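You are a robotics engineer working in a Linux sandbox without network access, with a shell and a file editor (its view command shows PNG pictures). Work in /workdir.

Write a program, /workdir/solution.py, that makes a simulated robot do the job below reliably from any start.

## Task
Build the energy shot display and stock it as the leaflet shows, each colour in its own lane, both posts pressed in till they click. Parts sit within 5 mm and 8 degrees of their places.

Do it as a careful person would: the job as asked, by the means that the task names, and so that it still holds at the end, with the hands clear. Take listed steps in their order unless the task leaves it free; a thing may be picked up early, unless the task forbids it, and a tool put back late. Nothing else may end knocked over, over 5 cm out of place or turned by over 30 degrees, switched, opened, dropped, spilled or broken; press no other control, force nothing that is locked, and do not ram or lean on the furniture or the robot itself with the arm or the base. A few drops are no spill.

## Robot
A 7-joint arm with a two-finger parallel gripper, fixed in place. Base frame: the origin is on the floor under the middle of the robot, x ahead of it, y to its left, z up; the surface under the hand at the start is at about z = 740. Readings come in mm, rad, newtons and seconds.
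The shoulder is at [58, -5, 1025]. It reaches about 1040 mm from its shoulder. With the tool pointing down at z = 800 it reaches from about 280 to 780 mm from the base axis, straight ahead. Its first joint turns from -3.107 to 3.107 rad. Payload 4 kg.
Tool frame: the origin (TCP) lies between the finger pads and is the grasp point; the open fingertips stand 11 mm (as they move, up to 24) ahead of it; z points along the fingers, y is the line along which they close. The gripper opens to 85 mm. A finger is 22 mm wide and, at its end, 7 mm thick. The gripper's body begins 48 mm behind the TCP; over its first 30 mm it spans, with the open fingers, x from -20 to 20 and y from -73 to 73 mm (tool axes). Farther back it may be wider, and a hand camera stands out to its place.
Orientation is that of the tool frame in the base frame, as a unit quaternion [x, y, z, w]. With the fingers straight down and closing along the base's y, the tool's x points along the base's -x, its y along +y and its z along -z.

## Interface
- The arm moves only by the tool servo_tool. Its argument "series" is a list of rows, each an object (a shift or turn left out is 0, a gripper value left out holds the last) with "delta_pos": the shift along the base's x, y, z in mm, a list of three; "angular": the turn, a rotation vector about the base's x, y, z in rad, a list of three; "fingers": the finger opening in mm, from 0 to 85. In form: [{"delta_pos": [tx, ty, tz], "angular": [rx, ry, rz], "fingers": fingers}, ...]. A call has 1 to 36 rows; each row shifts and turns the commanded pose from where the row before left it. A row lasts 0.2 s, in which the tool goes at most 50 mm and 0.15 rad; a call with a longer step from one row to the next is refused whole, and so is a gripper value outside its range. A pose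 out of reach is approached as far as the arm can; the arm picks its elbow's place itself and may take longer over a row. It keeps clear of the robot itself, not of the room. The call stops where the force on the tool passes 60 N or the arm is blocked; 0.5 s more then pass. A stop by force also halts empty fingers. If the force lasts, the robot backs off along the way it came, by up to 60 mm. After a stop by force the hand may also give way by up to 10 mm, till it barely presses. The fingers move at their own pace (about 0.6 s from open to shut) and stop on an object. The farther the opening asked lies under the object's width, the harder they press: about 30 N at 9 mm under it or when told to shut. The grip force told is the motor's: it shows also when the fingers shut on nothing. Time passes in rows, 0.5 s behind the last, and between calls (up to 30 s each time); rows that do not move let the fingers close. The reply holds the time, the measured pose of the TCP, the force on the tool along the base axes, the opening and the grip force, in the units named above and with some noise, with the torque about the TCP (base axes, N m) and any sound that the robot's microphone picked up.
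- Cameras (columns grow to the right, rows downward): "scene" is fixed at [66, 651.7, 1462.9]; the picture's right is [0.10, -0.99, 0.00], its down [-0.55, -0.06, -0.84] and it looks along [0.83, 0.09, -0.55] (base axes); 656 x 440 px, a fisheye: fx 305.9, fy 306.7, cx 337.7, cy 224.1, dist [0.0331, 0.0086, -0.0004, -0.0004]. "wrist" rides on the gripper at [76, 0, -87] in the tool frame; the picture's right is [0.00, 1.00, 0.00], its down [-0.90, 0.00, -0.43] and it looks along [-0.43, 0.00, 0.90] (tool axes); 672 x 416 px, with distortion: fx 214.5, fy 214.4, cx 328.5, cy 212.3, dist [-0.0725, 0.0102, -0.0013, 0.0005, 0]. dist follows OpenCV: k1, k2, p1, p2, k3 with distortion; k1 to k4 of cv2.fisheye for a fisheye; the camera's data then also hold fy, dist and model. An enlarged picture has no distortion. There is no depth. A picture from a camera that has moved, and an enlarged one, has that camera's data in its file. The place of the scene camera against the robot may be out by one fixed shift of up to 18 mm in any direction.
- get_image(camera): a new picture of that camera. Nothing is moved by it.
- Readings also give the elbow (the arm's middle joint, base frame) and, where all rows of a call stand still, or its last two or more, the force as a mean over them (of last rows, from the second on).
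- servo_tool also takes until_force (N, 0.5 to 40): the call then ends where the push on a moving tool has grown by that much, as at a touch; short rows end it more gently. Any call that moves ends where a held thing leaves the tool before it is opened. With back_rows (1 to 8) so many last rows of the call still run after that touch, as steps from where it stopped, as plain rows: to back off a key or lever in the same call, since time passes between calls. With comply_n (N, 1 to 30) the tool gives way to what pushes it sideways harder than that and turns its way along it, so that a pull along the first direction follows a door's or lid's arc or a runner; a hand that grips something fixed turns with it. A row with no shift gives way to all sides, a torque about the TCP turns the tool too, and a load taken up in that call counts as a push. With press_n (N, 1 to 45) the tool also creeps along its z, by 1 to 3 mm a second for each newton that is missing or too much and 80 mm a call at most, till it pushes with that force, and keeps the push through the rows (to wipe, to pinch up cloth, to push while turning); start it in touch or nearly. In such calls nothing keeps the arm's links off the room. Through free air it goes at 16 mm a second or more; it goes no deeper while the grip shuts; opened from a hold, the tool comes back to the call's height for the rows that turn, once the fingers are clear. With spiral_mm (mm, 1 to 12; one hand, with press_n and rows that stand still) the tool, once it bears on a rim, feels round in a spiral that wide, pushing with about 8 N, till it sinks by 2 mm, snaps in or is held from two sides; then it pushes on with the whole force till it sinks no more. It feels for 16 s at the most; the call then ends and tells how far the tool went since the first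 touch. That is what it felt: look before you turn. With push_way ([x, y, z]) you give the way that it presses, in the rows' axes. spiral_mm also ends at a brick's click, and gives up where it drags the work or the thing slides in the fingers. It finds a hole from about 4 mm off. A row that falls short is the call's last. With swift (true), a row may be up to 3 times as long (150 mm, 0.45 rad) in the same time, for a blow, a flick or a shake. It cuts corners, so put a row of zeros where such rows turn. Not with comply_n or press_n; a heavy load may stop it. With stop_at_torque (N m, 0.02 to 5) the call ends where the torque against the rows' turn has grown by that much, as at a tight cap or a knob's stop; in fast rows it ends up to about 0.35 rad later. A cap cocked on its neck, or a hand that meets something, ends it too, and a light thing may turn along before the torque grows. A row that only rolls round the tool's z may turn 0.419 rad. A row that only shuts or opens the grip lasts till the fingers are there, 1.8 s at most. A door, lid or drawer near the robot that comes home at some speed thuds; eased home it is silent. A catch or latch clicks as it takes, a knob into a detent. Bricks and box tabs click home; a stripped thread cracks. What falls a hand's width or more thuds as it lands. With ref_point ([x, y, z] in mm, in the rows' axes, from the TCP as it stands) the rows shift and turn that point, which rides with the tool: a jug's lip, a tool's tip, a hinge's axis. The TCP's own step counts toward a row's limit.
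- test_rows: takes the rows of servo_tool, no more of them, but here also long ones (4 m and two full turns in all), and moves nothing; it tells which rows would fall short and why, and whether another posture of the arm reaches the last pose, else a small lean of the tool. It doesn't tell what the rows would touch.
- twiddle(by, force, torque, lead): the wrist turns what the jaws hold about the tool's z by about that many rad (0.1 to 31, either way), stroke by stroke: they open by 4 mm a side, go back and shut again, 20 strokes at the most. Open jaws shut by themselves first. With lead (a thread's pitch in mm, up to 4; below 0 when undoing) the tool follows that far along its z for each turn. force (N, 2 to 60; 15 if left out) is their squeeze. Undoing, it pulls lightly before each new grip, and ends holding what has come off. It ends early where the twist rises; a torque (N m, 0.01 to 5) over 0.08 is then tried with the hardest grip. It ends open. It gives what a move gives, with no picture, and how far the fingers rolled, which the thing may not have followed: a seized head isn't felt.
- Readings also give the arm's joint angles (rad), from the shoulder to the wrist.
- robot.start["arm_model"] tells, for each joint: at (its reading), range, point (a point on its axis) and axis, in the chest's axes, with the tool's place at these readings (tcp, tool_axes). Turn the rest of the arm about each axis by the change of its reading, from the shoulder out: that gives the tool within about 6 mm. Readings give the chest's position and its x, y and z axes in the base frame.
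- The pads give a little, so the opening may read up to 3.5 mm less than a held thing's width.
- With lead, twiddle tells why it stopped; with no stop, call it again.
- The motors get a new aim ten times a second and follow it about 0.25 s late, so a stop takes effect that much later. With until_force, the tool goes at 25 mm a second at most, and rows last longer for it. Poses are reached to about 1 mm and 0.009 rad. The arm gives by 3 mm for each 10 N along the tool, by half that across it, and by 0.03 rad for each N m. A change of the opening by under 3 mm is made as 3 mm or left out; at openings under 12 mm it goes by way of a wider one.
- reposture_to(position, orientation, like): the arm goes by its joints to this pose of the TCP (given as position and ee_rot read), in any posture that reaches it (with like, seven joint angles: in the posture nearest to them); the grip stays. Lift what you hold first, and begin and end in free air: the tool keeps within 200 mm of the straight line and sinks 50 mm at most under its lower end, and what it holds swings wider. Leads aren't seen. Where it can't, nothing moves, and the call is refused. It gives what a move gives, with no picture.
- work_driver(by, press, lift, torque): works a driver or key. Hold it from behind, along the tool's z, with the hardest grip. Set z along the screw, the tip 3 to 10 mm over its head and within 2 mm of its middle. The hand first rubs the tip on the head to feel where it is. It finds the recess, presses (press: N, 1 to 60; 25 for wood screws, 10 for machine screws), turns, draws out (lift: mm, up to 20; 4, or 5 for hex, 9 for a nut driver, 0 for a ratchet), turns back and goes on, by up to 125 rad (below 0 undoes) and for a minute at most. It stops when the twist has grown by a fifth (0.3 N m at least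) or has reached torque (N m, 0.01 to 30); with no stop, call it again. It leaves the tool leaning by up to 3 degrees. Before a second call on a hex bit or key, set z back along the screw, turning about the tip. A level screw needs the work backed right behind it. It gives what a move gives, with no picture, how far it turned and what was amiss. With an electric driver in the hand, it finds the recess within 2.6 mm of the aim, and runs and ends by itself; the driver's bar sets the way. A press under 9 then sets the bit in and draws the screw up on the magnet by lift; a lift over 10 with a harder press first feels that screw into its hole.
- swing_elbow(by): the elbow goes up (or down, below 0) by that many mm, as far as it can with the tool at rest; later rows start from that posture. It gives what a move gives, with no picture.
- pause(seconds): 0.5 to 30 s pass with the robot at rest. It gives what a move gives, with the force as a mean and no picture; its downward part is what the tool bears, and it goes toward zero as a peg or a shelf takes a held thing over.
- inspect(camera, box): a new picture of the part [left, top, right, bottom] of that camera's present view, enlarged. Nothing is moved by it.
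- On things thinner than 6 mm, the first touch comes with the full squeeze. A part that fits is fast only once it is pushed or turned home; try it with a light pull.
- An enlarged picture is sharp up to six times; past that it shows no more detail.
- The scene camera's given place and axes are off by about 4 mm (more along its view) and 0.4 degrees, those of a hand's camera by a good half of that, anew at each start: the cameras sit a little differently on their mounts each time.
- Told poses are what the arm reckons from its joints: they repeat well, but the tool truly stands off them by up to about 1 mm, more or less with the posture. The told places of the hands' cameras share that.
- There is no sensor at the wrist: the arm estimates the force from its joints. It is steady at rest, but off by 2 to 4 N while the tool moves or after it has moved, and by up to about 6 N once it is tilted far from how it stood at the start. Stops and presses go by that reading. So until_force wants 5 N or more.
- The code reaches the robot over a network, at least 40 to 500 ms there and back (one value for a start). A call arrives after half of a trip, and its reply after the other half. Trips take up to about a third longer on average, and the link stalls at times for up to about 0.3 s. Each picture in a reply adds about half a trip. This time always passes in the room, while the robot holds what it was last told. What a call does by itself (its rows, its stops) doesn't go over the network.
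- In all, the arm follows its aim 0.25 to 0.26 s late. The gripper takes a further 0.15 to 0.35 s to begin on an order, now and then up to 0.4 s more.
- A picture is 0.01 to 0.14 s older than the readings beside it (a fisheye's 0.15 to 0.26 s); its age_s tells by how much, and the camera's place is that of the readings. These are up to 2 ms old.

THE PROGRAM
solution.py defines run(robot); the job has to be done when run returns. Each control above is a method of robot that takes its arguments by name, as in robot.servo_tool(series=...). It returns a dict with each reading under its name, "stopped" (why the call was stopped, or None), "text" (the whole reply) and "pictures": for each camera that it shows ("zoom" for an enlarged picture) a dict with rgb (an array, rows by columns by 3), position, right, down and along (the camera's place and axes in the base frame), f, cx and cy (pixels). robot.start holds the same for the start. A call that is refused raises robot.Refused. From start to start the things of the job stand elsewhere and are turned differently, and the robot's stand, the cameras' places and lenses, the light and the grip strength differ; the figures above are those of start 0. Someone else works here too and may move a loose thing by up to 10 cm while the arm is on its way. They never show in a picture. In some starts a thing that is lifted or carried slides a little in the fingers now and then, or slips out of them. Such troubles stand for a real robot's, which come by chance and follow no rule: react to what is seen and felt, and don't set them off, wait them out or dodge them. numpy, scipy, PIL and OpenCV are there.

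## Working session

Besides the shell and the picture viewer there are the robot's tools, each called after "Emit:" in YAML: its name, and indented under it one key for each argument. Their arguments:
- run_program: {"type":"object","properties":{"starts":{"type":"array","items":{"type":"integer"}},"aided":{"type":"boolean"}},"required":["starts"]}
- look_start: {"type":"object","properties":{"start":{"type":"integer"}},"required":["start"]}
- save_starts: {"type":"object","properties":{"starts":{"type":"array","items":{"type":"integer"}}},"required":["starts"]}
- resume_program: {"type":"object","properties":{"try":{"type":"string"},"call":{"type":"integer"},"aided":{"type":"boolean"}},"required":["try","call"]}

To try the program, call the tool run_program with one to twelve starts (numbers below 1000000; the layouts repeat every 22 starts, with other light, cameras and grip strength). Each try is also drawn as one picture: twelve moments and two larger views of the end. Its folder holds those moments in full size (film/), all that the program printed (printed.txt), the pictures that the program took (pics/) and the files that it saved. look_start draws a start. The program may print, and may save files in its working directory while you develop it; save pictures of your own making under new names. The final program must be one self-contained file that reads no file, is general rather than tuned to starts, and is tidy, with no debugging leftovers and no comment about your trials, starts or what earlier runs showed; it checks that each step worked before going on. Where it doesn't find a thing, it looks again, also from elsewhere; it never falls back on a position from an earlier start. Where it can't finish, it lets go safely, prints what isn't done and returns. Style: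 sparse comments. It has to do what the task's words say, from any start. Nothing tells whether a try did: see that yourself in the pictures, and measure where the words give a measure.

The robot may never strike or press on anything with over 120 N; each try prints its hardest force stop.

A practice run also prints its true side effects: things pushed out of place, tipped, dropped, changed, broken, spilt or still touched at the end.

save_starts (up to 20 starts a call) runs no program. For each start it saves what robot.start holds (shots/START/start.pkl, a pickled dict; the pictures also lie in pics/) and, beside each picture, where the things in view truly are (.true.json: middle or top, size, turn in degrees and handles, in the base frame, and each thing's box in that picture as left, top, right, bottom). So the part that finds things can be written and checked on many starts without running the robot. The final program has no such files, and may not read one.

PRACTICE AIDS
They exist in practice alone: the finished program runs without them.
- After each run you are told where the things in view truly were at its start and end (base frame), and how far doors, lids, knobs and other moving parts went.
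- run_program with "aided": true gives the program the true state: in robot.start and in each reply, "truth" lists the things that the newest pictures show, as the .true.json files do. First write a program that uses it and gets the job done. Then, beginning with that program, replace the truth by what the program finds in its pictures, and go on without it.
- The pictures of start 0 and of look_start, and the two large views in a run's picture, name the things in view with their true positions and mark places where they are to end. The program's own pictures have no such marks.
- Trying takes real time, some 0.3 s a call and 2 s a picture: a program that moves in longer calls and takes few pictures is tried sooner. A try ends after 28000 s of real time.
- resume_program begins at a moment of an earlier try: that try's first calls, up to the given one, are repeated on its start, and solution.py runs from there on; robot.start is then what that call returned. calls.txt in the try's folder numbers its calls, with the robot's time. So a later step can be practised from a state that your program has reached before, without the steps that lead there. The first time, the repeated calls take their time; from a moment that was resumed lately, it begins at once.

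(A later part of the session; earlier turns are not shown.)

```bash
cd /workdir && cat dev/src/a_geometry.py dev/src/c_arm.py
```

```text
"""Builds and stocks the energy shot display in the leaflet's order.

Every part is found with the wrist camera by fitting its known outline to picture edges.
Lengths are in mm, angles in rad, poses are 4x4 matrices. A part's own frame has its
origin in the middle of its underside, x along its length and z up.
"""
from collections import namedtuple
from functools import lru_cache
from itertools import islice, permutations, product

import cv2
import numpy as np
from numpy.linalg import inv, norm
from scipy import ndimage
from scipy.spatial.transform import Rotation

UP = np.array([0.0, 0.0, 1.0])


# ---------------------------------------------------------------- geometry

def frame(shift=(0, 0, 0), turn=(0, 0, 0)):
    pose = np.eye(4)
    pose[:3, :3] = Rotation.from_rotvec(np.array(turn, float)).as_matrix()
    pose[:3, 3] = shift
    return pose


def flat(x, y, z=0.0, yaw=0.0):
    return frame((x, y, z), (0, 0, yaw))


def raised(pose, height):
    return flat(0, 0, height) @ pose


def turned_about(pose, point, turn):
    return frame(point, turn) @ frame(-np.asarray(point, float)) @ pose


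def apply(pose, points):
    return np.asarray(points, float) @ pose[:3, :3].T + pose[:3, 3]


def turn_between(a, b):
    return Rotation.from_matrix(b[:3, :3] @ a[:3, :3].T).as_rotvec()


def heading(vector):
    return np.arctan2(vector[1], vector[0])


def wrap(angle):
    return (angle + np.pi) % (2 * np.pi) - np.pi


def unit(vector):
    return vector / np.maximum(norm(vector, axis=-1, keepdims=True), 1e-9)


def ring(radius, z=0.0, count=48):
    angles = np.arange(count) * 2 * np.pi / count
    return np.c_[radius * np.cos(angles), radius * np.sin(angles), np.full(count, float(z))]


def lattice(middle, half, step, z):
    """Rows (y) by columns (x) of points on a level square."""
    ticks = np.arange(-half, half + step / 2, step)
    x, y = np.meshgrid(middle[0] + ticks, middle[1] + ticks)
    return np.dstack([x, y, np.full(x.shape, float(z))])


class Box:
    def __init__(self, low, high):
        self.low, self.high = np.minimum(low, high) * 1.0, np.maximum(low, high) * 1.0

    def corners(self):
        return np.array(list(product(*zip(self.low, self.high))))

    def skin(self, step):
        axes = [np.linspace(a, b, int(np.ceil((b - a) / step)) + 1) for a, b in zip(self.low, self.high)]
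        points = np.array(list(product(*axes)))
        return points[self.distance(points) > -1e-6]

    def distance(self, points):
        out = np.maximum(self.low - points, points - self.high)
        return norm(np.maximum(out, 0), axis=-1) + np.minimum(out.max(axis=-1), 0)

    def hides(self, eye, points, grow):
        way = points - eye + 1e-9
        a, b = (self.low - grow - eye) / way, (self.high + grow - eye) / way
        enter, leave = np.minimum(a, b).max(axis=1), np.maximum(a, b).min(axis=1)
        return np.maximum(enter, 0) < np.minimum(leave, 1)


class Rod:
    def __init__(self, radius, bottom, top):
        self.radius, self.bottom, self.top = radius, bottom, top

    def skin(self, step):
        levels = np.linspace(self.bottom, self.top, int(np.ceil((self.top - self.bottom) / step)) + 1)
        return np.vstack([ring(self.radius, z, 10) for z in levels])

    def distance(self, points):
        side = norm(points[:, :2], axis=1) - self.radius
        end = np.maximum(self.bottom - points[:, 2], points[:, 2] - self.top)
        return np.hypot(np.maximum(side, 0), np.maximum(end, 0)) + np.minimum(np.maximum(side, end), 0)

    def hides(self, eye, points, grow):
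        way = points - eye + 1e-9
        a, b = (self.bottom - grow - eye[2]) / way[:, 2], (self.top + grow - eye[2]) / way[:, 2]
        enter, leave = np.maximum(np.minimum(a, b), 0), np.minimum(np.maximum(a, b), 1)
        nearest = np.clip(-(way[:, :2] @ eye[:2]) / (way[:, :2] ** 2).sum(axis=1), enter, leave)
        return (enter < leave) & (norm(eye[:2] + way[:, :2] * nearest[:, None], axis=1) < self.radius + grow)


def along_polygon(corners, step):
    """Evenly spread points on a closed polygon, and its direction at each."""
    sides = np.roll(corners, -1, axis=0) - corners
    lengths = norm(sides, axis=1)
    ends = np.cumsum(lengths)
    marks = np.arange(step / 2, ends[-1], step)
    index = np.searchsorted(ends, marks)
    ways = unit(sides[index])
    return corners[index] + ways * (marks - ends[index] + lengths[index])[:, None], ways


class Shape:
    """Convex pieces give the silhouette, solids the bulk, marks the rims of dark openings."""

    def __init__(self, pieces, solids, marks=(), step=1.5):
        self.pieces, self.solids, self.step = pieces, solids, step
        self.marks = [along_polygon(mark, step) for mark in marks]
        self.corners = np.vstack(pieces)
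        self.size = np.ptp(self.corners, axis=0)
        self.skin = np.vstack([solid.skin(12) for solid in solids])

    def distance(self, points):
        return np.min([solid.distance(points) for solid in self.solids], axis=0)

    def hides(self, eye, points, grow):
        return np.any([solid.hides(eye, points, grow) for solid in self.solids], axis=0)

    def edges(self, eye):
        """Visible edge points, their directions, and whether each belongs to a mark."""
        points, ways = [], []
        for piece in self.pieces:
            along = unit(np.clip(eye, piece.min(axis=0), piece.max(axis=0)) - eye + 1e-6)
            right = unit(np.cross(along, (0.31, 0.95, 0.01)))
            rays = (piece - eye) @ np.array([right, np.cross(along, right), along]).T
            hull = cv2.convexHull(np.float32(1000 * rays[:, :2] / rays[:, 2:]), returnPoints=False)
            spots, directions = along_polygon(piece[hull.ravel()], self.step)
            clear = ~self.hides(eye, eye + 4 * (spots - eye), -0.3)
            points.append(spots[clear])
            ways.append(directions[clear])
        outer = sum(map(len, points))
        points, ways = points + [m[0] for m in self.marks], ways + [-m[1] for m in self.marks]
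        points, ways = np.vstack(points), np.vstack(ways)
        return points, ways, np.arange(len(points)) >= outer


def block(length, width, height, marks=(), step=3.0):
    box = Box((-length / 2, -width / 2, 0), (length / 2, width / 2, height))
    return Shape([box.corners()], [box], marks, step)


def rounded(length, faces, bottom, top, radius):
    half = [(length / 2, bottom)] + [(length / 2 - radius * (1 - np.cos(a)), top - radius * (1 - np.sin(a)))
                                     for a in np.linspace(0, np.pi / 2, 9)]
    return np.array([(side * x, y, z) for x, z in half for side in (-1, 1) for y in faces])


def plate(length, height, radius):
    solids = [Box((-length / 2, -2.5, 0), (length / 2, 2.5, height - radius)),
              Box((radius - length / 2, -2.5, 0), (length / 2 - radius, 2.5, height))]
    return Shape([rounded(length, (-2.5, 2.5), 0, height, radius)], solids, step=1.0)


def open_pads():
    """The pads of the wide open fingers, in the tool's frame."""
    fingers = [box for side in (-1, 1) for box in (Box((-10, side * 48.4, 7), (10, side * 59, -40)),
                                                   Box((-13, side * 40.5, -22), (13, side * 59, -40)))]
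    return Shape([rounded(22, (side * 42.6, side * 49.4), -27, 10.9, 5) for side in (-1, 1)], fingers, step=0.5)


def lathed(profiles, solids):
    return Shape([np.vstack([ring(r, z) for r, z in profile]) for profile in profiles], solids, step=1.0)


def oblong(x, y, length, width, z):
    return np.array([(x + a * length / 2, y + b * width / 2, z) for a, b in ((-1, -1), (1, -1), (1, 1), (-1, 1))])


# ---------------------------------------------------------------- the kit

FOOT_TOP = 28.0
FLAVOURS = ("orange", "green", "purple")
LANES = (-80.0, 0.0, 80.0)
WELL_ROWS = (-4.0, 42.0, -50.0)
DIVIDER_SLOTS = (-120.0, -40.0, 40.0, 120.0)
PANEL_ROW, DIVIDER_ROW, TAG_ROW, POST_ROW = 77.5, -4.0, -90.0, 88.0
POST_HOLES = (-118.0, 118.0)

SLOT_RIMS = ([oblong(0, PANEL_ROW, 191.4, 6.4, FOOT_TOP)]
             + [oblong(x, DIVIDER_ROW, 6.4, 131.4, FOOT_TOP) for x in DIVIDER_SLOTS]
             + [oblong(x, TAG_ROW, 57.4, 6.4, FOOT_TOP) for x in LANES]
             + [ring(8.7, FOOT_TOP) + (x, POST_ROW, 0) for x in POST_HOLES])
WELL_RIMS = [ring(17.9, FOOT_TOP) + (x, y, 0) for x in LANES for y in WELL_ROWS]

RACK_PARTS = ([("panel", "yellow", flat(0, 125.2, 5))]
              + [("divider", "white", flat(x, 10.2, 5, np.pi / 2)) for x in (75, 25, -25, -75)]
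              + [("tag", "green", flat(88, -99.8, 5)), ("tag", "orange", flat(0, -134.8, 5)),
                 ("tag", "purple", flat(-88, -99.8, 5))])
STAND_PARTS = [("post", "grey", flat(x, 0, 5)) for x in (-40, 40)]
RACK_RIMS = [apply(place, oblong(0, 0, {"panel": 192.2, "divider": 132.2, "tag": 58.2}[kind], 6.2, 15))
             for kind, _, place in RACK_PARTS]

# The leaflet's view from above: its rim, its three lanes of bottles and its red bar.
LEAFLET_REST = frame((0, 0, 5), (-0.555, 0, 0))
PLAN_RIM = oblong(136.5, 44.5, 89, 67, -1)[:, [0, 2, 1]]
PLAN_LANES = np.array([[(x + dx, -1, z) for dx in (-3, 0, 3) for z in range(24, 61, 2)] for x in (110, 136, 162)])
PLAN_BAR = flat(*apply(LEAFLET_REST, (137, -1, 77.5)) - 8 * UP)

SHAPES = {
    "foot": block(272, 210, FOOT_TOP, marks=SLOT_RIMS + WELL_RIMS, step=2.5),
    "rack": block(248, 303.5, 20, marks=RACK_RIMS, step=2.5),
    "stand": block(128, 44, 25),
    "header": block(268, 22, 50, step=1.5),
    "panel": plate(190, 82, 8),
    "divider": plate(130, 56, 16),
    "tag": plate(56, 50, 4),
    "bottle": lathed([[(15.5, 0), (17, 2), (17, 66), (12, 78)], [(13, 79), (13, 94)]],
                     [Rod(17, 2, 66), Rod(14.5, 0, 72), Rod(13, 72, 94)]),
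    "post": lathed([[(7, 0), (8, 1), (8, 136)], [(4.5, 136), (4.5, 150), (3, 152)]],
                   [Rod(8, 1, 136), Rod(4.5, 0, 150)]),
    "pads": open_pads(),
    "leaflet": block(424, 2, 302, marks=[PLAN_RIM]),
    "bar": block(90, 2, 8, step=1.5),
}

ROUND = ("bottle", "post")


class Thing:
    """A part or holder; it rides with the thing or hand that it is in."""

    def __init__(self, kind, colour, local, holder=None):
        self.kind, self.colour, self.shape = kind, colour, SHAPES[kind]
        self.local, self.holder = local, holder

    def __str__(self):
        return f"{self.colour} {self.kind}"

    @property
    def pose(self):
        return self.local if self.holder is None else self.holder.pose @ self.local

    @pose.setter
    def pose(self, pose):
        self.local = pose if self.holder is None else inv(self.holder.pose) @ pose

    @property
    def middle(self):
        return apply(self.pose, UP * self.shape.size[2] / 2)

    @property
    def corners(self):
        return apply(self.pose, self.shape.corners)

    def hand_to(self, holder):
        pose = self.pose
        self.holder = holder
        self.pose = pose

    def distance(self, points):
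        return self.shape.distance(apply(inv(self.pose), points))

    def hides(self, eye, points, grow):
        back = inv(self.pose)
        return self.shape.hides(apply(back, eye), apply(back, points), grow)


# ---------------------------------------------------------------- the hand

def fingertip(gap):
    """How far the fingertips stand ahead of the TCP."""
    return np.interp(gap, (0, 16, 26, 40, 56, 66, 85), (24.2, 24, 23.5, 22, 19.3, 17, 11))


def hand_boxes(gap):
    tip, half = fingertip(gap), gap / 2
    boxes = [Box((-19, -26, -46), (19, 26, -60)), Box((-19, -42, -60), (19, 42, -92)),
             Box((-14, -68, -60), (14, 68, -90)), Box((-36, -36, -92), (36, 36, -330)),
             Box((-52, -17, -80), (-30, 17, -120)), Box((63, -14, -78), (95, 14, -113)),
             Box((35, -45, -130), (75, 45, -160))]
    for side in (-1, 1):
        boxes += [Box((-11, side * half, tip), (11, side * (half + 7), tip - 38)),
                  Box((-8, side * half, tip - 6), (8, side * (half + 13.5), tip - 42)),
                  Box((-15, side * (half + 2), tip - 41), (15, side * (half + 19), tip - 56)),
                  Box((-14, side * (half + 2), tip - 45), (14, side * (half + 32), tip - 58)),
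                  Box((-19, side * 8, tip - 55), (19, side * min(half + 43, 73), -62))]
    return boxes


@lru_cache(maxsize=None)
def hand_skin(*gaps):
    boxes = [box for gap in gaps for box in hand_boxes(gap)]
    return np.unique(np.vstack([box.skin(7 if box.high[2] > -46 else 18) for box in boxes]), axis=0)


# ---------------------------------------------------------------- the arm

SHOULDER = np.array([60.0, 0.0, 1025.0])
UPPER_ARM, FOREARM, HAND = 421.0, 314.0, 310.0
REACH = 722.0
DOWN = np.diag([1.0, -1.0, -1.0, 1.0])


class Trouble(Exception):
    """A step that didn't work."""


def upright_tool(point, yaw, lean=0.0):
    """Fingers down, the camera towards yaw; a lean above 0 points them that way too."""
    return flat(*point, yaw) @ DOWN @ frame(turn=(0, lean, 0))


def bearing(point):
    return heading(point[:2] - SHOULDER[:2])


def radius_of(point):
    return norm(point[:2] - SHOULDER[:2])


def around_base(radius, angle, z):
    return np.array([SHOULDER[0] + radius * np.cos(angle), SHOULDER[1] + radius * np.sin(angle), z])


def to_polar(pose):
    """Radius, bearing, height, roll and lean (two values) of the tool, seen from the first joint."""
    point = pose[:3, 3]
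    local = flat(0, 0, 0, -bearing(point)) @ pose
    lean = unit(np.cross(-UP, local[:3, 2])) * np.arccos(np.clip(-local[2, 2], -1, 1))
    roll = heading((frame(turn=-lean) @ local)[:, 0])
    return np.array([radius_of(point), bearing(point), point[2], roll, lean[0], lean[1]])


def from_polar(polar):
    radius, angle, z, roll, lean_x, lean_y = polar
    return (flat(*around_base(radius, angle, z), angle) @ frame(turn=(lean_x, lean_y, 0))
            @ flat(0, 0, 0, roll) @ DOWN)


def reach_left(pose):
    """Roughly the mm that the arm has to spare at this pose."""
    wrist = pose[:3, 3] - HAND * pose[:3, 2] - SHOULDER
    span = norm(wrist)
    bend = np.arccos(np.clip((span ** 2 + FOREARM ** 2 - UPPER_ARM ** 2) / (2 * span * FOREARM), -1, 1))
    pitch = np.arcsin(wrist[2] / span) - bend
    forearm = np.append(unit(wrist[:2]) * np.cos(pitch), np.sin(pitch))
    return min(REACH - span, norm(wrist[:2]) - 185, span - 265, 300 * (1.95 - np.arccos(forearm @ pose[:3, 2])))


def leaned_into_reach(pose):
    point = pose[:3, 3]
    side = np.array([np.sin(bearing(point)), -np.cos(bearing(point)), 0]) * (1 if radius_of(point) > 420 else -1)
    for lean in np.arange(0, 1.0, 0.01):
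        leaned = turned_about(pose, point, side * lean)
        if reach_left(leaned) >= -3:
            return leaned
    return pose


def between(a, b, share):
    return frame((b[:3, 3] - a[:3, 3]) * share) @ turned_about(a, a[:3, 3], turn_between(a, b) * share)


def straight(a, b):
    count = int(max(norm(b[:3, 3] - a[:3, 3]) / 10, norm(turn_between(a, b)) / 0.05)) + 1
    return [between(a, b, share) for share in np.arange(1, count + 1) / count]


def paced(path, speed, spin):
    """One pose for each row along a dense path, easing in and out."""
    costs = [max(norm(b[:3, 3] - a[:3, 3]) / speed, norm(turn_between(a, b)) / spin, 1e-6)
             for a, b in zip(path, path[1:])]
    marks = np.append(0, np.cumsum(costs))
    easing = 3 if speed > 10 and marks[-1] > 0.3 else 1
    count = int(np.ceil(marks[-1])) + easing - 1
    pace = np.minimum(np.minimum(np.arange(count) + 1, count - np.arange(count)), easing)
    poses = []
    for mark in np.cumsum(pace) / pace.sum() * marks[-1]:
        i = min(np.searchsorted(marks, mark), len(path) - 1)
        poses.append(between(path[i - 1], path[i], (mark - marks[i - 1]) / costs[i - 1]))
    return poses


class Arm:
    def __init__(self, robot):
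        self.robot = robot
        self.read(robot.start)
        self.aim = self.pose
        picture = robot.start["pictures"].get("wrist") or robot.get_image(camera="wrist")["pictures"]["wrist"]
        self.lens = Lens(picture)
        self.mount = Mount(inv(self.pose) @ told_pose(picture))

    def read(self, reply):
        self.reply = reply
        self.pose = frame(reply["position"], Rotation.from_quat(reply["ee_rot"]).as_rotvec())
        self.gap, self.force = reply["finger_gap"], np.array(reply["force"])

    def servo(self, rows, **options):
        self.read(self.robot.servo_tool(series=rows, **options))
        if self.reply["stopped"] or "press_n" in options:
            self.aim = self.pose
        elif not rows[-1] and norm(self.force) < 4:
            self.aim = between(self.aim, self.pose, 0.4)
        return self.reply["stopped"]

    def follow(self, path, speed=42.0, spin=0.125, gap=None, rest=2, **options):
        """Runs along the path; gives the reason if it was stopped."""
        poses = [self.aim] + paced([self.aim] + path, speed, spin)
        rows = [{"delta_pos": (b[:3, 3] - a[:3, 3]).tolist(), "angular": turn_between(a, b).tolist()}
                for a, b in zip(poses, poses[1:])] + [{}] * rest
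        if gap is not None:
            rows[0]["fingers"] = float(gap)
        self.aim = poses[-1]
        for first in range(0, len(rows), 36):
            if self.servo(rows[first:first + 36], **options):
                return self.reply["stopped"]
        return None

    def arrive(self, path, **options):
        stopped = self.follow(path, **options)
        if stopped:
            raise Trouble(stopped)
        for _ in range(2):
            if norm(self.pose[:3, 3] - path[-1][:3, 3]) < 4 and norm(turn_between(self.pose, path[-1])) < 0.04:
                return
            self.aim = self.pose
            self.follow(straight(self.pose, path[-1]), speed=10)
        raise Trouble("the arm doesn't get there")

    def move(self, goal, **options):
        self.arrive(straight(self.aim, goal), **options)

    def route(self, goal, height):
        """Up to that height, round the base and down again."""
        ends = [[leaned_into_reach(p) for p in straight(pose, raised(pose, max(height - pose[2, 3], 0)))]
                for pose in (self.aim, goal)]
        a, b = to_polar(ends[0][-1]), to_polar(ends[1][-1])
        last_joint = self.reply["joint angles"][6]
        a[3] = last_joint + wrap(a[3] - last_joint)
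        if abs(a[3] + wrap(b[3] - a[3])) < 3.3:
            b[3] = a[3] + wrap(b[3] - a[3])
        across = []
        for t in np.linspace(0, 1, 41)[1:]:
            polar = a + t * (b - a)
            way = abs(b[1] - a[1]) * polar[0]
            polar[0] = min(polar[0], max(540, a[0] - t * way, b[0] - (1 - t) * way))
            across.append(leaned_into_reach(from_polar(polar)))
        return ends[0] + across + ends[1][::-1] + [goal]

    def travel(self, goal, height, **options):
        self.arrive(self.route(goal, height), **options)

    def grip(self, gap):
        self.servo([{"fingers": float(gap)}, {}, {}])

    def look(self, points=None, zoom=6.0):
        """A wrist picture; with points, enlarged as far as they stay in it."""
        reply = None
        if points is not None:
            camera = self.pose @ self.mount.told @ self.mount.error
            pixels = np.clip(self.lens.project(apply(inv(camera), points)), 0, self.lens.size)
            half = self.lens.size / 2 * max(1 / zoom, *((np.ptp(pixels, axis=0) + 12) / self.lens.size))
            if half[0] < 0.4 * self.lens.size[0]:
                middle = np.clip((pixels.min(axis=0) + pixels.max(axis=0)) / 2, half, self.lens.size - half)
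                box = [int(round(v)) for v in (*(middle - half), *(middle + half))]
                reply = self.robot.inspect(camera="wrist", box=box)["pictures"]["zoom"]
        picture = reply or self.robot.get_image(camera="wrist")["pictures"]["wrist"]
        view = View(picture, self.mount, self.gap)
        self.pose, self.aim = view.tool, between(self.aim, view.tool, 0.4)
        return view
```

```bash
cd /workdir && cat dev/src/b_vision.py
```

```text
# ---------------------------------------------------------------- pictures

# hue and its leeway in degrees, least saturation
COLOURS = {"red": (357, 16, 0.33), "orange": (21, 11, 0.45), "yellow": (44, 11, 0.58),
           "green": (128, 36, 0.24), "purple": (266, 30, 0.22), "wood": (35, 13, 0.26)}
# how likely it is that the background is lighter, and darker
SHADES = {"black": (1.0, 0.1), "grey": (1.0, 1.0), "white": (0.5, 1.0)}
FOOT_TINT = np.array([0.96, 1.0, 1.04])


class Lens:
    def __init__(self, picture):
        self.focal = np.array([picture["f"], picture.get("fy", picture["f"])], float)
        self.centre = np.array([picture["cx"], picture["cy"]], float)
        self.model = picture.get("model")
        self.dist = np.array(picture.get("dist", np.zeros(5)), float)
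        self.size = np.array(picture["rgb"].shape[1::-1])

    def project(self, rays):
        plane = rays[..., :2] / np.maximum(rays[..., 2:], 1e-3)
        square = (plane ** 2).sum(axis=-1, keepdims=True)
        if self.model == "fisheye":
            radius = np.sqrt(square) + 1e-9
            angle = np.arctan(radius)
            plane = plane * angle / radius * np.polyval([*self.dist[3::-1], 1], angle ** 2)
        elif self.dist.any():
            k1, k2, p1, p2, k3 = self.dist
            square, skew = np.minimum(square, 9), np.array([p2, p1])
            plane = plane * (np.polyval([k3, k2, k1, 1], square) + 2 * (plane @ skew)[..., None].clip(-0.1, 0.1))
            plane = plane + square * skew
        return np.clip(plane * self.focal + self.centre, -2e4, 2e4)

    def contains(self, pixels, border=2):
        return ((pixels >= border) & (pixels <= self.size - 1 - border)).all(axis=-1)


def told_pose(picture):
    pose = np.eye(4)
    axes = np.array([picture["right"], picture["down"], picture["along"]], float).T
    pose[:3, :3] = Rotation.from_matrix(axes).as_matrix()
    pose[:3, 3] = picture["position"]
    return pose


def sample(image, pixels):
    spots = np.float32(pixels).reshape(-1, 2)
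    padded = np.zeros((-(-len(spots) // 1024) * 1024 or 1024, 2), np.float32)
    padded[:len(spots)] = spots
    values = cv2.remap(image, padded.reshape(-1, 1024, 2), None, cv2.INTER_LINEAR)
    return values.reshape(len(padded), -1)[:len(spots)].reshape(pixels.shape[:-1] + image.shape[2:])


class Mount:
    """Where a camera is said to sit on the tool, by how much that is out, and its colour cast."""

    def __init__(self, told):
        self.told, self.error, self.cast = told, np.eye(4), np.ones(3, np.float32)


class View:
    def __init__(self, picture, mount=None, gap=None):
        self.lens, self.told = Lens(picture), told_pose(picture)
        self.mount, self.gap = mount or Mount(np.eye(4)), gap
        self.rgb = np.float32(picture["rgb"])
        self.tool = self.told @ inv(self.mount.told)
        self.free = np.ones(self.rgb.shape[:2], np.float32)
        self.layers = {}
        if gap is not None:
            for box in hand_boxes(gap):
                if box.high[2] > -70:
                    self.paint(self.free, apply(self.tool, Box(box.low - 1, box.high + 1).corners()), 0)

    @property
    def pose(self):
        return self.told @ self.mount.error

    @property
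    def eye(self):
        return self.pose[:3, 3]

    def project(self, points):
        return self.lens.project(apply(inv(self.pose), points))

    def paint(self, image, corners, value):
        rays = apply(inv(self.pose), corners)
        if rays[:, 2].max() < 5:
            return
        rays /= np.maximum(rays[:, 2:], 1)
        rays[:, 2] = 1
        hull = rays[cv2.convexHull(np.float32(rays[:, :2]), returnPoints=False).ravel()]
        dense = np.linspace(hull, np.roll(hull, -1, axis=0), 12, axis=1).reshape(-1, 3)
        cv2.fillPoly(image, [np.int32(np.round(self.lens.project(dense)))], value)

    def unhidden(self, points, others, grow=2.0):
        clear = sample(self.free, self.project(points)) > 0.99
        for other in others:
            clear &= ~other.hides(self.eye, points, grow)
        return clear

    def likeness(self, colour):
        """For each pixel, 0 to 1: how much it looks like that colour."""
        if "hsv" not in self.layers:
            smooth = cv2.GaussianBlur(self.rgb, (0, 0), 0.9) / (255 * self.mount.cast)
            self.layers["hsv"] = cv2.cvtColor(smooth, cv2.COLOR_RGB2HSV)
        if colour not in self.layers:
            hue, saturation, value = cv2.split(self.layers["hsv"])
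            middle, leeway, least = COLOURS[colour]
            off = np.abs((hue - middle + 180) % 360 - 180)
            self.layers[colour] = np.float32(np.clip(0.5 + 2 * (1 - off / leeway), 0, 1)
                                             * np.clip(0.5 + (saturation - least) / 0.14, 0, 1)
                                             * np.clip((value - 0.05) / 0.05, 0, 1))
        return self.layers[colour]


# ---------------------------------------------------------------- fitting outlines to edges

class Edges:
    """The picture edges that lie within a range (mm) of a thing's expected edges."""

    def __init__(self, view, thing, others, span):
        self.view, self.thing, pose = view, thing, thing.pose
        points, ways, marked = thing.shape.edges(apply(inv(pose), view.eye))
        world = apply(pose, points)
        pixels = view.project(world)
        scale = view.lens.focal[0] / np.maximum(apply(inv(view.pose), world)[:, 2], 30)
        keep = view.lens.contains(pixels, 5) & view.unhidden(world, others)
        points, ways, marked, pixels, scale = (a[keep] for a in (points, ways, marked, pixels, scale))
        along = unit(view.project(apply(pose, points + 0.2 * ways)) - pixels)
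        self.points, self.normals, self.scale = points, along[:, ::-1] * (1, -1), scale
        self.offsets, self.trust = np.zeros(len(points)), np.zeros(len(points))
        # Points along one straight edge share their errors, so together they count as a few.
        sectors = np.int32(np.round(heading(along.T) * 8 / np.pi)) % 16
        self.shares = 1 / (1 + np.bincount(sectors, minlength=16)[sectors] / 12)
        if len(points):
            shift, self.trust = self.search(thing.colour, pixels, along, marked, np.clip(span * scale, 1.5, 60))
            self.offsets = (pixels * self.normals).sum(axis=1) + shift

    def search(self, colour, pixels, along, marked, spans):
        half = np.ceil(spans.max()) + 4
        steps = np.arange(-half, half + 0.1, 0.5)
        spots = (pixels[:, None, None] + steps[:, None, None] * self.normals[:, None, None]
                 + np.arange(-1.5, 2)[:, None] * along[:, None, None])
        profile = sample(self.view.rgb, spots).mean(axis=2)
        slope = 2 * ndimage.gaussian_filter1d(profile, 1.8, axis=1, order=1, mode="nearest")
        outward = slope.sum(axis=2) / np.sqrt(3)
        strength = np.sqrt(outward ** 2 + 3 * np.maximum((slope ** 2).sum(axis=2) - outward ** 2, 0))
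        fitting = self.plausibility(colour, spots, outward, marked)
        fitting *= ndimage.minimum_filter1d(sample(self.view.free, spots).min(axis=2), 7, axis=1) > 0.99
        peak = (strength >= np.roll(strength, 1, 1)) & (strength > np.roll(strength, -1, 1))
        near = np.abs(steps) / spans[:, None]
        score = np.sqrt(strength) * fitting * peak * (near <= 1) * (1 - 0.5 * near ** 2)
        rows, best = np.arange(len(score)), score.argmax(axis=1).clip(1, len(steps) - 2)
        before, top, after = (strength[rows, best + k] for k in (-1, 0, 1))
        fine = np.clip(0.25 * (after - before) / np.maximum(2 * top - before - after, 1e-6), -0.25, 0.25)
        grain = max(np.percentile(strength, 25), 0.3)
        trust = np.clip((top - 1.5 * min(grain, 1.5)) / 3, 0, 1) * (score[rows, best] > 0)
        return steps[best] + fine, trust * np.minimum(2 * fitting[rows, best], 1)

    def plausibility(self, colour, spots, outward, marked):
        if colour in COLOURS:
            like = sample(self.view.likeness(colour), spots).mean(axis=2)
            outline = np.clip(np.roll(like, 5, 1) - np.roll(like, -5, 1), 0.15, 1)
        else:
            outline = np.where(outward > 0, *SHADES[colour])
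        return np.where(marked[:, None], outward > 0, outline)

    def misses(self, pose):
        return (self.view.project(apply(pose, self.points)) * self.normals).sum(axis=1) - self.offsets


def solve(misses, weights, soft, values, leeway, rounds=4):
    """Robust least squares with a prior about zero; gives the values and their spread."""
    for _ in range(rounds):
        now = misses(values)
        slopes = np.array([(misses(values + 1e-3 * step) - now) / 1e-3 if step.any() else 0 * now
                           for step in np.diag(leeway)])
        weighted = slopes * weights / (1 + (now / soft) ** 2) ** 2
        normal = weighted @ slopes.T + np.eye(len(values))
        values = values - leeway * np.linalg.solve(normal, weighted @ now + values / np.maximum(leeway, 1e-12))
    return values, leeway * np.sqrt(np.diag(inv(normal)))


class Fit:
    """A thing's pose as the views show it; leeway is the doubt beforehand, in the pivot's axes.

    The parts in the rack or the stand count as its own outline.
    """

    def __init__(self, views, thing, others, leeway, spans, guess=None, pivot=np.eye(4)):
        guess = thing.pose if guess is None else guess
        trial = Thing(thing.kind, thing.colour, guess)
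        riders = [Thing(t.kind, t.colour, t.local, trial) for t in others if t.holder is thing]
        scene = [trial] + riders + [t for t in others if thing not in (t, t.holder)]
        members = [(trial, np.eye(4))] + [(rider, rider.local) for rider in riders if thing.kind != "foot"]
        values = np.zeros(7)

        def posed(v):
            return guess @ pivot @ frame(v[:3], v[3:6]) @ inv(pivot)

        def misses(v):
            pose = posed(v)
            return np.concatenate([edges.misses(pose @ local) for edges, local in found]) + v[6]

        for span in spans:
            trial.pose = posed(values)
            found = [(Edges(view, member, [t for t in scene if t is not member], span), local)
                     for view in views for member, local in members]
            trust, shares, scale = np.hstack([(edges.trust, edges.shares, edges.scale) for edges, _ in found])
            # The seventh value lets blur widen or narrow the outline as a whole.
            values, self.spread = solve(misses, trust * shares, np.maximum(0.6 * span * scale, 1), values,
                                        np.array([*leeway, 0.4]))
        self.pose, self.change, self.found = posed(values), values[:6], found
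        close = (np.abs(misses(values)) < np.maximum(0.8, 0.3 * scale)) * np.minimum(2 * trust, 1)
        self.count = len(trust)
        self.support = float(close @ shares / max(shares.sum(), 1))


def calibrate(mount, foot, foot_views, pad_views):
    """Sets the camera's mount and the foot so that all views agree and the pads are in their place."""
    guess, values = foot.pose, np.zeros(13)
    leeway = np.array([*on_table(8, 0.05, 10), 2.5, 2.5, 3.5, 0.005, 0.005, 0.005, 0.4])

    def misses(v):
        mount.error, foot.pose = frame(v[6:9], v[9:12]), guess @ frame(v[:3], v[3:6])
        return np.concatenate([edges.misses(edges.thing.pose) for edges in found]) + v[12]

    for span in (7, 5, 3.5, 3, 2, 1.2, 0.8):
        seen = [(view, foot) for view in foot_views]
        seen += [(view, Thing("pads", "black", view.tool)) for view in pad_views if span <= 3]
        found = [Edges(view, thing, [], span) for view, thing in seen]
        trust = np.concatenate([edges.trust * (0.03 if edges.thing is foot else 0.1) for edges in found])
        scale = np.concatenate([edges.scale for edges in found])
        values, _ = solve(misses, trust, np.maximum(0.6 * span * scale, 1), values, leeway)
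        close = np.abs(misses(values)) < 1
    return np.average(close, weights=trust + 0.01)


def colour_cast(views, foot):
    spots = apply(foot.pose, list(product(range(-100, 101, 5), (-100, -77, 67, 95), [FOOT_TOP])))
    colours = np.vstack([sample(view.rgb, view.project(spots))[view.unhidden(spots, [])] for view in views]) + 1
    return np.float32(np.median(colours / colours.mean(axis=1, keepdims=True), axis=0) / FOOT_TINT)


def on_table(shift, yaw, height=0.0):
    return shift, shift, height, 0, 0, yaw


# ---------------------------------------------------------------- searching

def edge_field(image, valid):
    """At each cell, the doubled angle of the edge there as a vector of length 0 to 1."""
    shade = np.log(cv2.GaussianBlur(image, (0, 0), 0.6) + 12)
    shade += 2 * (shade - shade.mean(axis=2, keepdims=True))
    slope = cv2.Sobel(shade, -1, 1, 0) + 1j * cv2.Sobel(shade, -1, 0, 1)
    field = (slope ** 2).sum(axis=2) * cv2.erode(valid, np.ones((5, 5)))
    field /= cv2.dilate(np.abs(field), np.ones((3, 3))) + 0.15
    return np.dstack([field.real, field.imag])


def plan_view(views, colour, rim_level, body_level):
    """The edges at one level and the colour at another, averaged over the views."""
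    total, seen = 0, 0
    for view in views:
        pixels = view.project(rim_level)
        valid = np.float32(sample(view.free, pixels) > 0.99)
        like = sample(view.likeness(colour), view.project(body_level)) if colour in COLOURS else 0
        total, seen = total + np.dstack([edge_field(sample(view.rgb, pixels), valid), like * valid]), seen + valid
    total /= np.maximum(seen, min(len(views), 1.5))[..., None]
    total[..., 2] **= 2
    return np.float32(total)


def matches(views, thing, rest, middle, half, others, room=2.0, step=3.0):
    """Scores and poses, best first, for a thing that rests that way somewhere about the middle."""
    rim, ways, _ = thing.shape.edges(apply(inv(rest), rest[:3, 3] + 2000 * UP))
    rim, ways, corners = apply(rest, rim), ways @ rest[:3, :3].T, apply(rest, thing.shape.corners)
    centre = (rim.min(axis=0) + rim.max(axis=0)) / 2
    cells = int(norm(rim - centre, axis=1).max() / step) + 7
    ground, body = (lattice(middle, half + cells * step, step, z)
                    for z in (np.median(rim[:, 2]), corners[:, 2].max() - 0.3 * np.ptp(corners[:, 2])))
    image = plan_view(views, thing.colour, ground, body)
    places = body[cells:-cells, cells:-cells].reshape(-1, 3)
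    best, turns = np.zeros(len(places)), np.zeros(len(places))
    upright = rest[2, 2] > 0.9
    for yaw in [0] if upright and thing.kind in ROUND else np.arange(0, 2 * np.pi, 2 / cells):
        if upright and not thing.shape.marks and yaw > np.pi:
            break
        spots = np.int32(np.round(apply(flat(0, 0, 0, yaw), rim - centre)[:, :2] / step)) + cells
        normals = -(np.exp(1j * yaw) * (ways[:, 0] + 1j * ways[:, 1])) ** 2 / len(rim)
        pattern, inside = np.zeros((2 * cells + 1,) * 2, complex), np.zeros((2 * cells + 1,) * 2)
        np.add.at(pattern, (spots[:, 1], spots[:, 0]), normals)
        cv2.fillConvexPoly(inside, cv2.convexHull(spots), 1)
        around = cv2.dilate(inside, np.ones((11, 11))) - inside
        layers = [pattern.real, pattern.imag, 0.6 * inside / inside.sum() - 0.4 * around / around.sum()]
        score = cv2.matchTemplate(image, np.float32(np.dstack(layers)), cv2.TM_CCORR).ravel()
        turns[score > best], best = yaw, np.maximum(score, best)
    if thing.colour in COLOURS and thing.colour != "wood":
        best *= cv2.dilate(image[cells:-cells, cells:-cells, 2], np.ones((9, 9))).ravel() > 0.1
    for other in others:
        best[other.distance(places) < room] = 0
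    while best.max() > 0.1:
        i = best.argmax()
        yield best[i], flat(*places[i, :2], 0, turns[i]) @ flat(*-centre[:2]) @ rest
        best[norm(places - places[i], axis=1) < 28] = 0


def find(views, thing, rests, middle, half, others, count=1):
    """Fits for up to so many things of that kind and colour, none of them inside another thing."""
    fits, found = [], []
    taken = [other for other in others if thing not in (other, other.holder)]
    for rest in rests:
        for score, guess in islice(matches(views, thing, rest, middle, half, taken), count + 3):
            for turn in (0, np.pi) if thing.shape.marks else (0,):
                fit = Fit(views, thing, others, on_table(6, 0.06), (6, 4, 2.5, 2), guess @ flat(0, 0, 0, turn))
                fit.score = (fit.support + score) / 2
                fits.append(fit)
    for fit in sorted(fits, key=lambda fit: -fit.score):
        twin = Thing(thing.kind, thing.colour, fit.pose)
        if len(found) < count and fit.score > 0.2 and all(t.distance(twin.middle[None]) > 2 for t in taken):
            found.append(fit)
            taken.append(twin)
    return found
```

```bash
cd /workdir && cat dev/src/d_bench.py dev/src/e_plan.py
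```

```text
# ---------------------------------------------------------------- what stands where

# Seen from the foot's bearing: angle, roll and lean of the views over the table.
SURVEY = (((0, 0, 0.2), (0.42, 0, 0.25), (0.42, 1.57, 0.25), (-0.42, 0, 0.25), (-0.42, -1.57, 0.35)),
          ((-0.55, -0.7, 0.3), (-0.2, 0.8, 0.35), (0.2, -0.8, 0.35), (0.7, 0.4, 0.3)))


class Bench:
    def __init__(self, arm):
        self.arm, self.table = arm, 740.0
        self.foot = Thing("foot", "black", np.eye(4))
        self.things, self.lanes = [self.foot], {}

    def view_from(self, point, roll, lean, points=None):
        tool = leaned_into_reach(upright_tool(point, bearing(point) + roll, lean))
        self.arm.travel(tool, self.table + 220, gap=85)
        return self.arm.look(points)

    def spot_foot(self, view, half):
        for fit in find([view], self.foot, [flat(0, 0, self.table)], view.tool[:3, 3], half, []):
            fit = Fit([view], self.foot, [], on_table(8, 0.06, 10), (6, 3, 1.5), fit.pose)
            self.foot.pose = fit.pose
            return fit.support
        return 0

    def find_foot(self):
        view = self.arm.look()
        for angle in (0.6, 0, 1.2, -0.5, 0.3):
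            if self.spot_foot(view, 500) > 0.5:
                middle = self.foot.pose[:3, 3]
                view = self.view_from(around_base(min(radius_of(middle), 520), bearing(middle), 1040), 0, 0.2)
                if self.spot_foot(view, 200) > 0.7 and self.calibrate() > 0.8:
                    self.table = self.foot.pose[2, 3]
                    return
            view = self.view_from(around_base(480, angle, 1100), 0, 0.2)
        raise Trouble("the display's foot isn't to be seen")

    def calibrate(self):
        arm, foot_views, pad_views = self.arm, [], []
        middle = self.foot.pose[:3, 3]
        for roll in (-2.0, 0, 2.0):
            point = apply(flat(*middle, bearing(middle) + roll), (-45, 0, 200))
            foot_views.append(self.view_from(point, roll, 0.1, middle + ring(120)))
            pad_views.append(arm.look(apply(arm.pose, SHAPES["pads"].corners * 1.1)))
            pad_views[-1].free[:] = 1
        agreement = calibrate(arm.mount, self.foot, foot_views, pad_views)
        arm.mount.cast = colour_cast(foot_views, self.foot)
        return agreement

    def survey(self):
        self.find_foot()
        middle, views = self.foot.pose[:3, 3], []
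        for stations in SURVEY:
            for angle, roll, lean in stations:
                point = around_base(min(radius_of(middle), 520) - 10, bearing(middle) + angle, self.table + 335)
                views.append(self.view_from(point, roll, lean))
            try:
                return self.take_stock(views)
            except Trouble:
                if stations is SURVEY[-1]:
                    raise

    def add(self, views, kind, colour, count=1, contents=()):
        thing = Thing(kind, colour, np.eye(4))
        parts = [Thing(*content, thing) for content in contents]
        fits = find(views, thing, [flat(0, 0, self.table)], self.foot.pose[:3, 3], 640, self.things + parts, count)
        print("     ", kind, [(round(f.score, 2), round(f.support, 2)) for f in fits])
        if len(fits) < count or fits[-1].score < 0.38:
            raise Trouble(f"not every {thing} is to be seen")
        thing.pose = fits[0].pose
        self.things += [thing] + parts + [Thing(kind, colour, fit.pose) for fit in fits[1:]]

    def read_leaflet(self, views):
        leaflet, fits = Thing("leaflet", "white", np.eye(4)), []
        bars = matches(views, Thing("bar", "red", np.eye(4)), flat(0, 0, self.table + PLAN_BAR[2, 3]),
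                       self.foot.pose[:3, 3], 640, self.things, room=45)
        for (_, bar), turn in product(islice(bars, 4), (0, np.pi)):
            fits.append(Fit(views, leaflet, self.things, (6, 6, 4, 0.02, 0.03, 0.05), (14, 9, 5, 3),
                            bar @ flat(0, 0, 0, turn) @ inv(PLAN_BAR) @ LEAFLET_REST, frame(PLAN_RIM.mean(axis=0))))
        fits = [fit for fit in fits if fit.support > 0.6]
        if not fits:
            raise Trouble("the leaflet isn't to be seen")
        leaflet.pose = max(fits, key=lambda fit: fit.support).pose
        self.things.append(leaflet)
        shown = {colour: sum(sample(view.likeness(colour) * view.free, view.project(apply(leaflet.pose, PLAN_LANES)))
                             for view in views).mean(axis=1) for colour in FLAVOURS}
        order = max(permutations(FLAVOURS), key=lambda order: sum(shown[c][i] for i, c in enumerate(order)))
        self.lanes = dict(zip(order, LANES))

    def take_stock(self, views):
        self.things = [self.foot]
        self.add(views, "rack", "wood", contents=RACK_PARTS)
        self.add(views, "header", "red")
        self.read_leaflet(views)
        for colour in FLAVOURS:
            self.add(views, "bottle", colour, len(WELL_ROWS))
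        self.add(views, "stand", "wood", contents=STAND_PARTS)

    def clearance(self, points, but=()):
        """The least distance from the points to the table and to the things on it."""
        room = points[:, 2].min() - self.table
        for thing in self.things:
            near = norm(points - thing.middle, axis=1) < norm(thing.shape.size) / 2 + min(room, 40)
            if thing not in but and near.any():
                room = min(room, thing.distance(points[near]).min())
        return min(room, 40)


# ---------------------------------------------------------------- choosing grips

# Along the part, height, yaw, width, opening to take it, opening to let go, cost.
GRIPS = {
    "panel": [(x, 72, 0, 5, 24, 16, cost) for x, cost in ((28, 0), (0, 0.4), (-28, 0.6), (55, 1.2), (-55, 1.5))],
    "divider": [(x, 50, 0, 5, 24, 16, cost) for x, cost in ((0, 0), (25, 0.3), (-25, 0.6))],
    "header": [(x, 38, 0, 22, 42, 36, cost) for x, cost in ((35, 0), (0, 1), (-35, 2))],
    "tag": [(0, 45, np.pi / 2, 56, 72, 63, 0)],
    "bottle": [(0, 66, 0, 34, 50, 41, 0), (0, 75, 0, 34, 50, 41, 0.5), (0, 101, 0, 26, 40, 33, 2)],
    "post": [(0, 106, 0, 16, 36, 30, 0), (0, 128, 0, 16, 36, 30, 1.5)],
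}
LEANS = np.arange(-7, 8) / 10

Grip = namedtuple("Grip", "tool width opening release cost")
Plan = namedtuple("Plan", "cost grip start goal")


def grips_of(kind):
    return sorted((Grip(upright_tool((x, 0, z), yaw, lean), *gaps, cost + 3 * abs(lean))
                   for (x, z, yaw, *gaps, cost), lean in product(GRIPS[kind], LEANS)), key=lambda grip: grip.cost)


def twins(kind, pose):
    """The poses in which the part looks just the same."""
    count = 24 if kind in ROUND else 2
    return [pose @ flat(0, 0, 0, 2 * np.pi * i / count) for i in range(count)]


def reach_cost(tool):
    spare = min(reach_left(tool), reach_left(raised(tool, 35)))
    roll = abs(to_polar(tool)[3]) / np.pi
    return np.inf if spare < 0 else max(25 - spare, 0) / 15 + 0.3 * roll + roll ** 6


def room_cost(bench, part, tool, gaps):
    room = bench.clearance(apply(tool, hand_skin(*gaps)), but=[part])
    return np.inf if room < 1.5 else max(9 - room, 0) ** 2 / 25 + max(25 - room, 0) / 60


def sight_cost(bench, part, goal, tool):
    """How much of the part's lower end is hidden just before it goes in."""
    above = raised(goal, 30)
    eye = (raised(tool, 30) @ bench.arm.mount.told)[:3, 3]
    outline = apply(above, part.shape.edges(apply(inv(above), eye))[0])
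    low = outline[outline[:, 2] < outline[:, 2].min() + 20]
    return 2 * np.any([t.hides(eye, low, 2) for t in bench.things if t is not part], axis=0).mean()


def cheapest(poses, grip, limit, further_cost):
    best = (limit, None)
    for cost, pose in sorted(((reach_cost(pose @ grip.tool), pose) for pose in poses), key=lambda pair: pair[0]):
        if cost < best[0]:
            best = min(best, (cost + further_cost(pose, pose @ grip.tool), pose), key=lambda pair: pair[0])
    return best


def best_plan(bench, part, goal):
    """The grip that suits both where the part is and where it goes; None if there is none."""
    best = Plan(np.inf, None, None, None)
    for grip in grips_of(part.kind):
        if grip.cost >= best.cost:
            break
        taking, start = cheapest(twins(part.kind, part.pose), grip, best.cost - grip.cost,
                                 lambda _, tool: room_cost(bench, part, tool, (grip.width, grip.opening)))
        if start is None:
            continue
        putting, end = cheapest(twins(part.kind, goal), grip, best.cost - grip.cost - taking,
                                lambda pose, tool: (room_cost(bench, part, tool, (grip.width, grip.release))
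                                                    + sight_cost(bench, part, pose, tool)))
        if end is not None:
            best = Plan(grip.cost + taking + putting, grip, start, end)
    return best if best.grip else None
```

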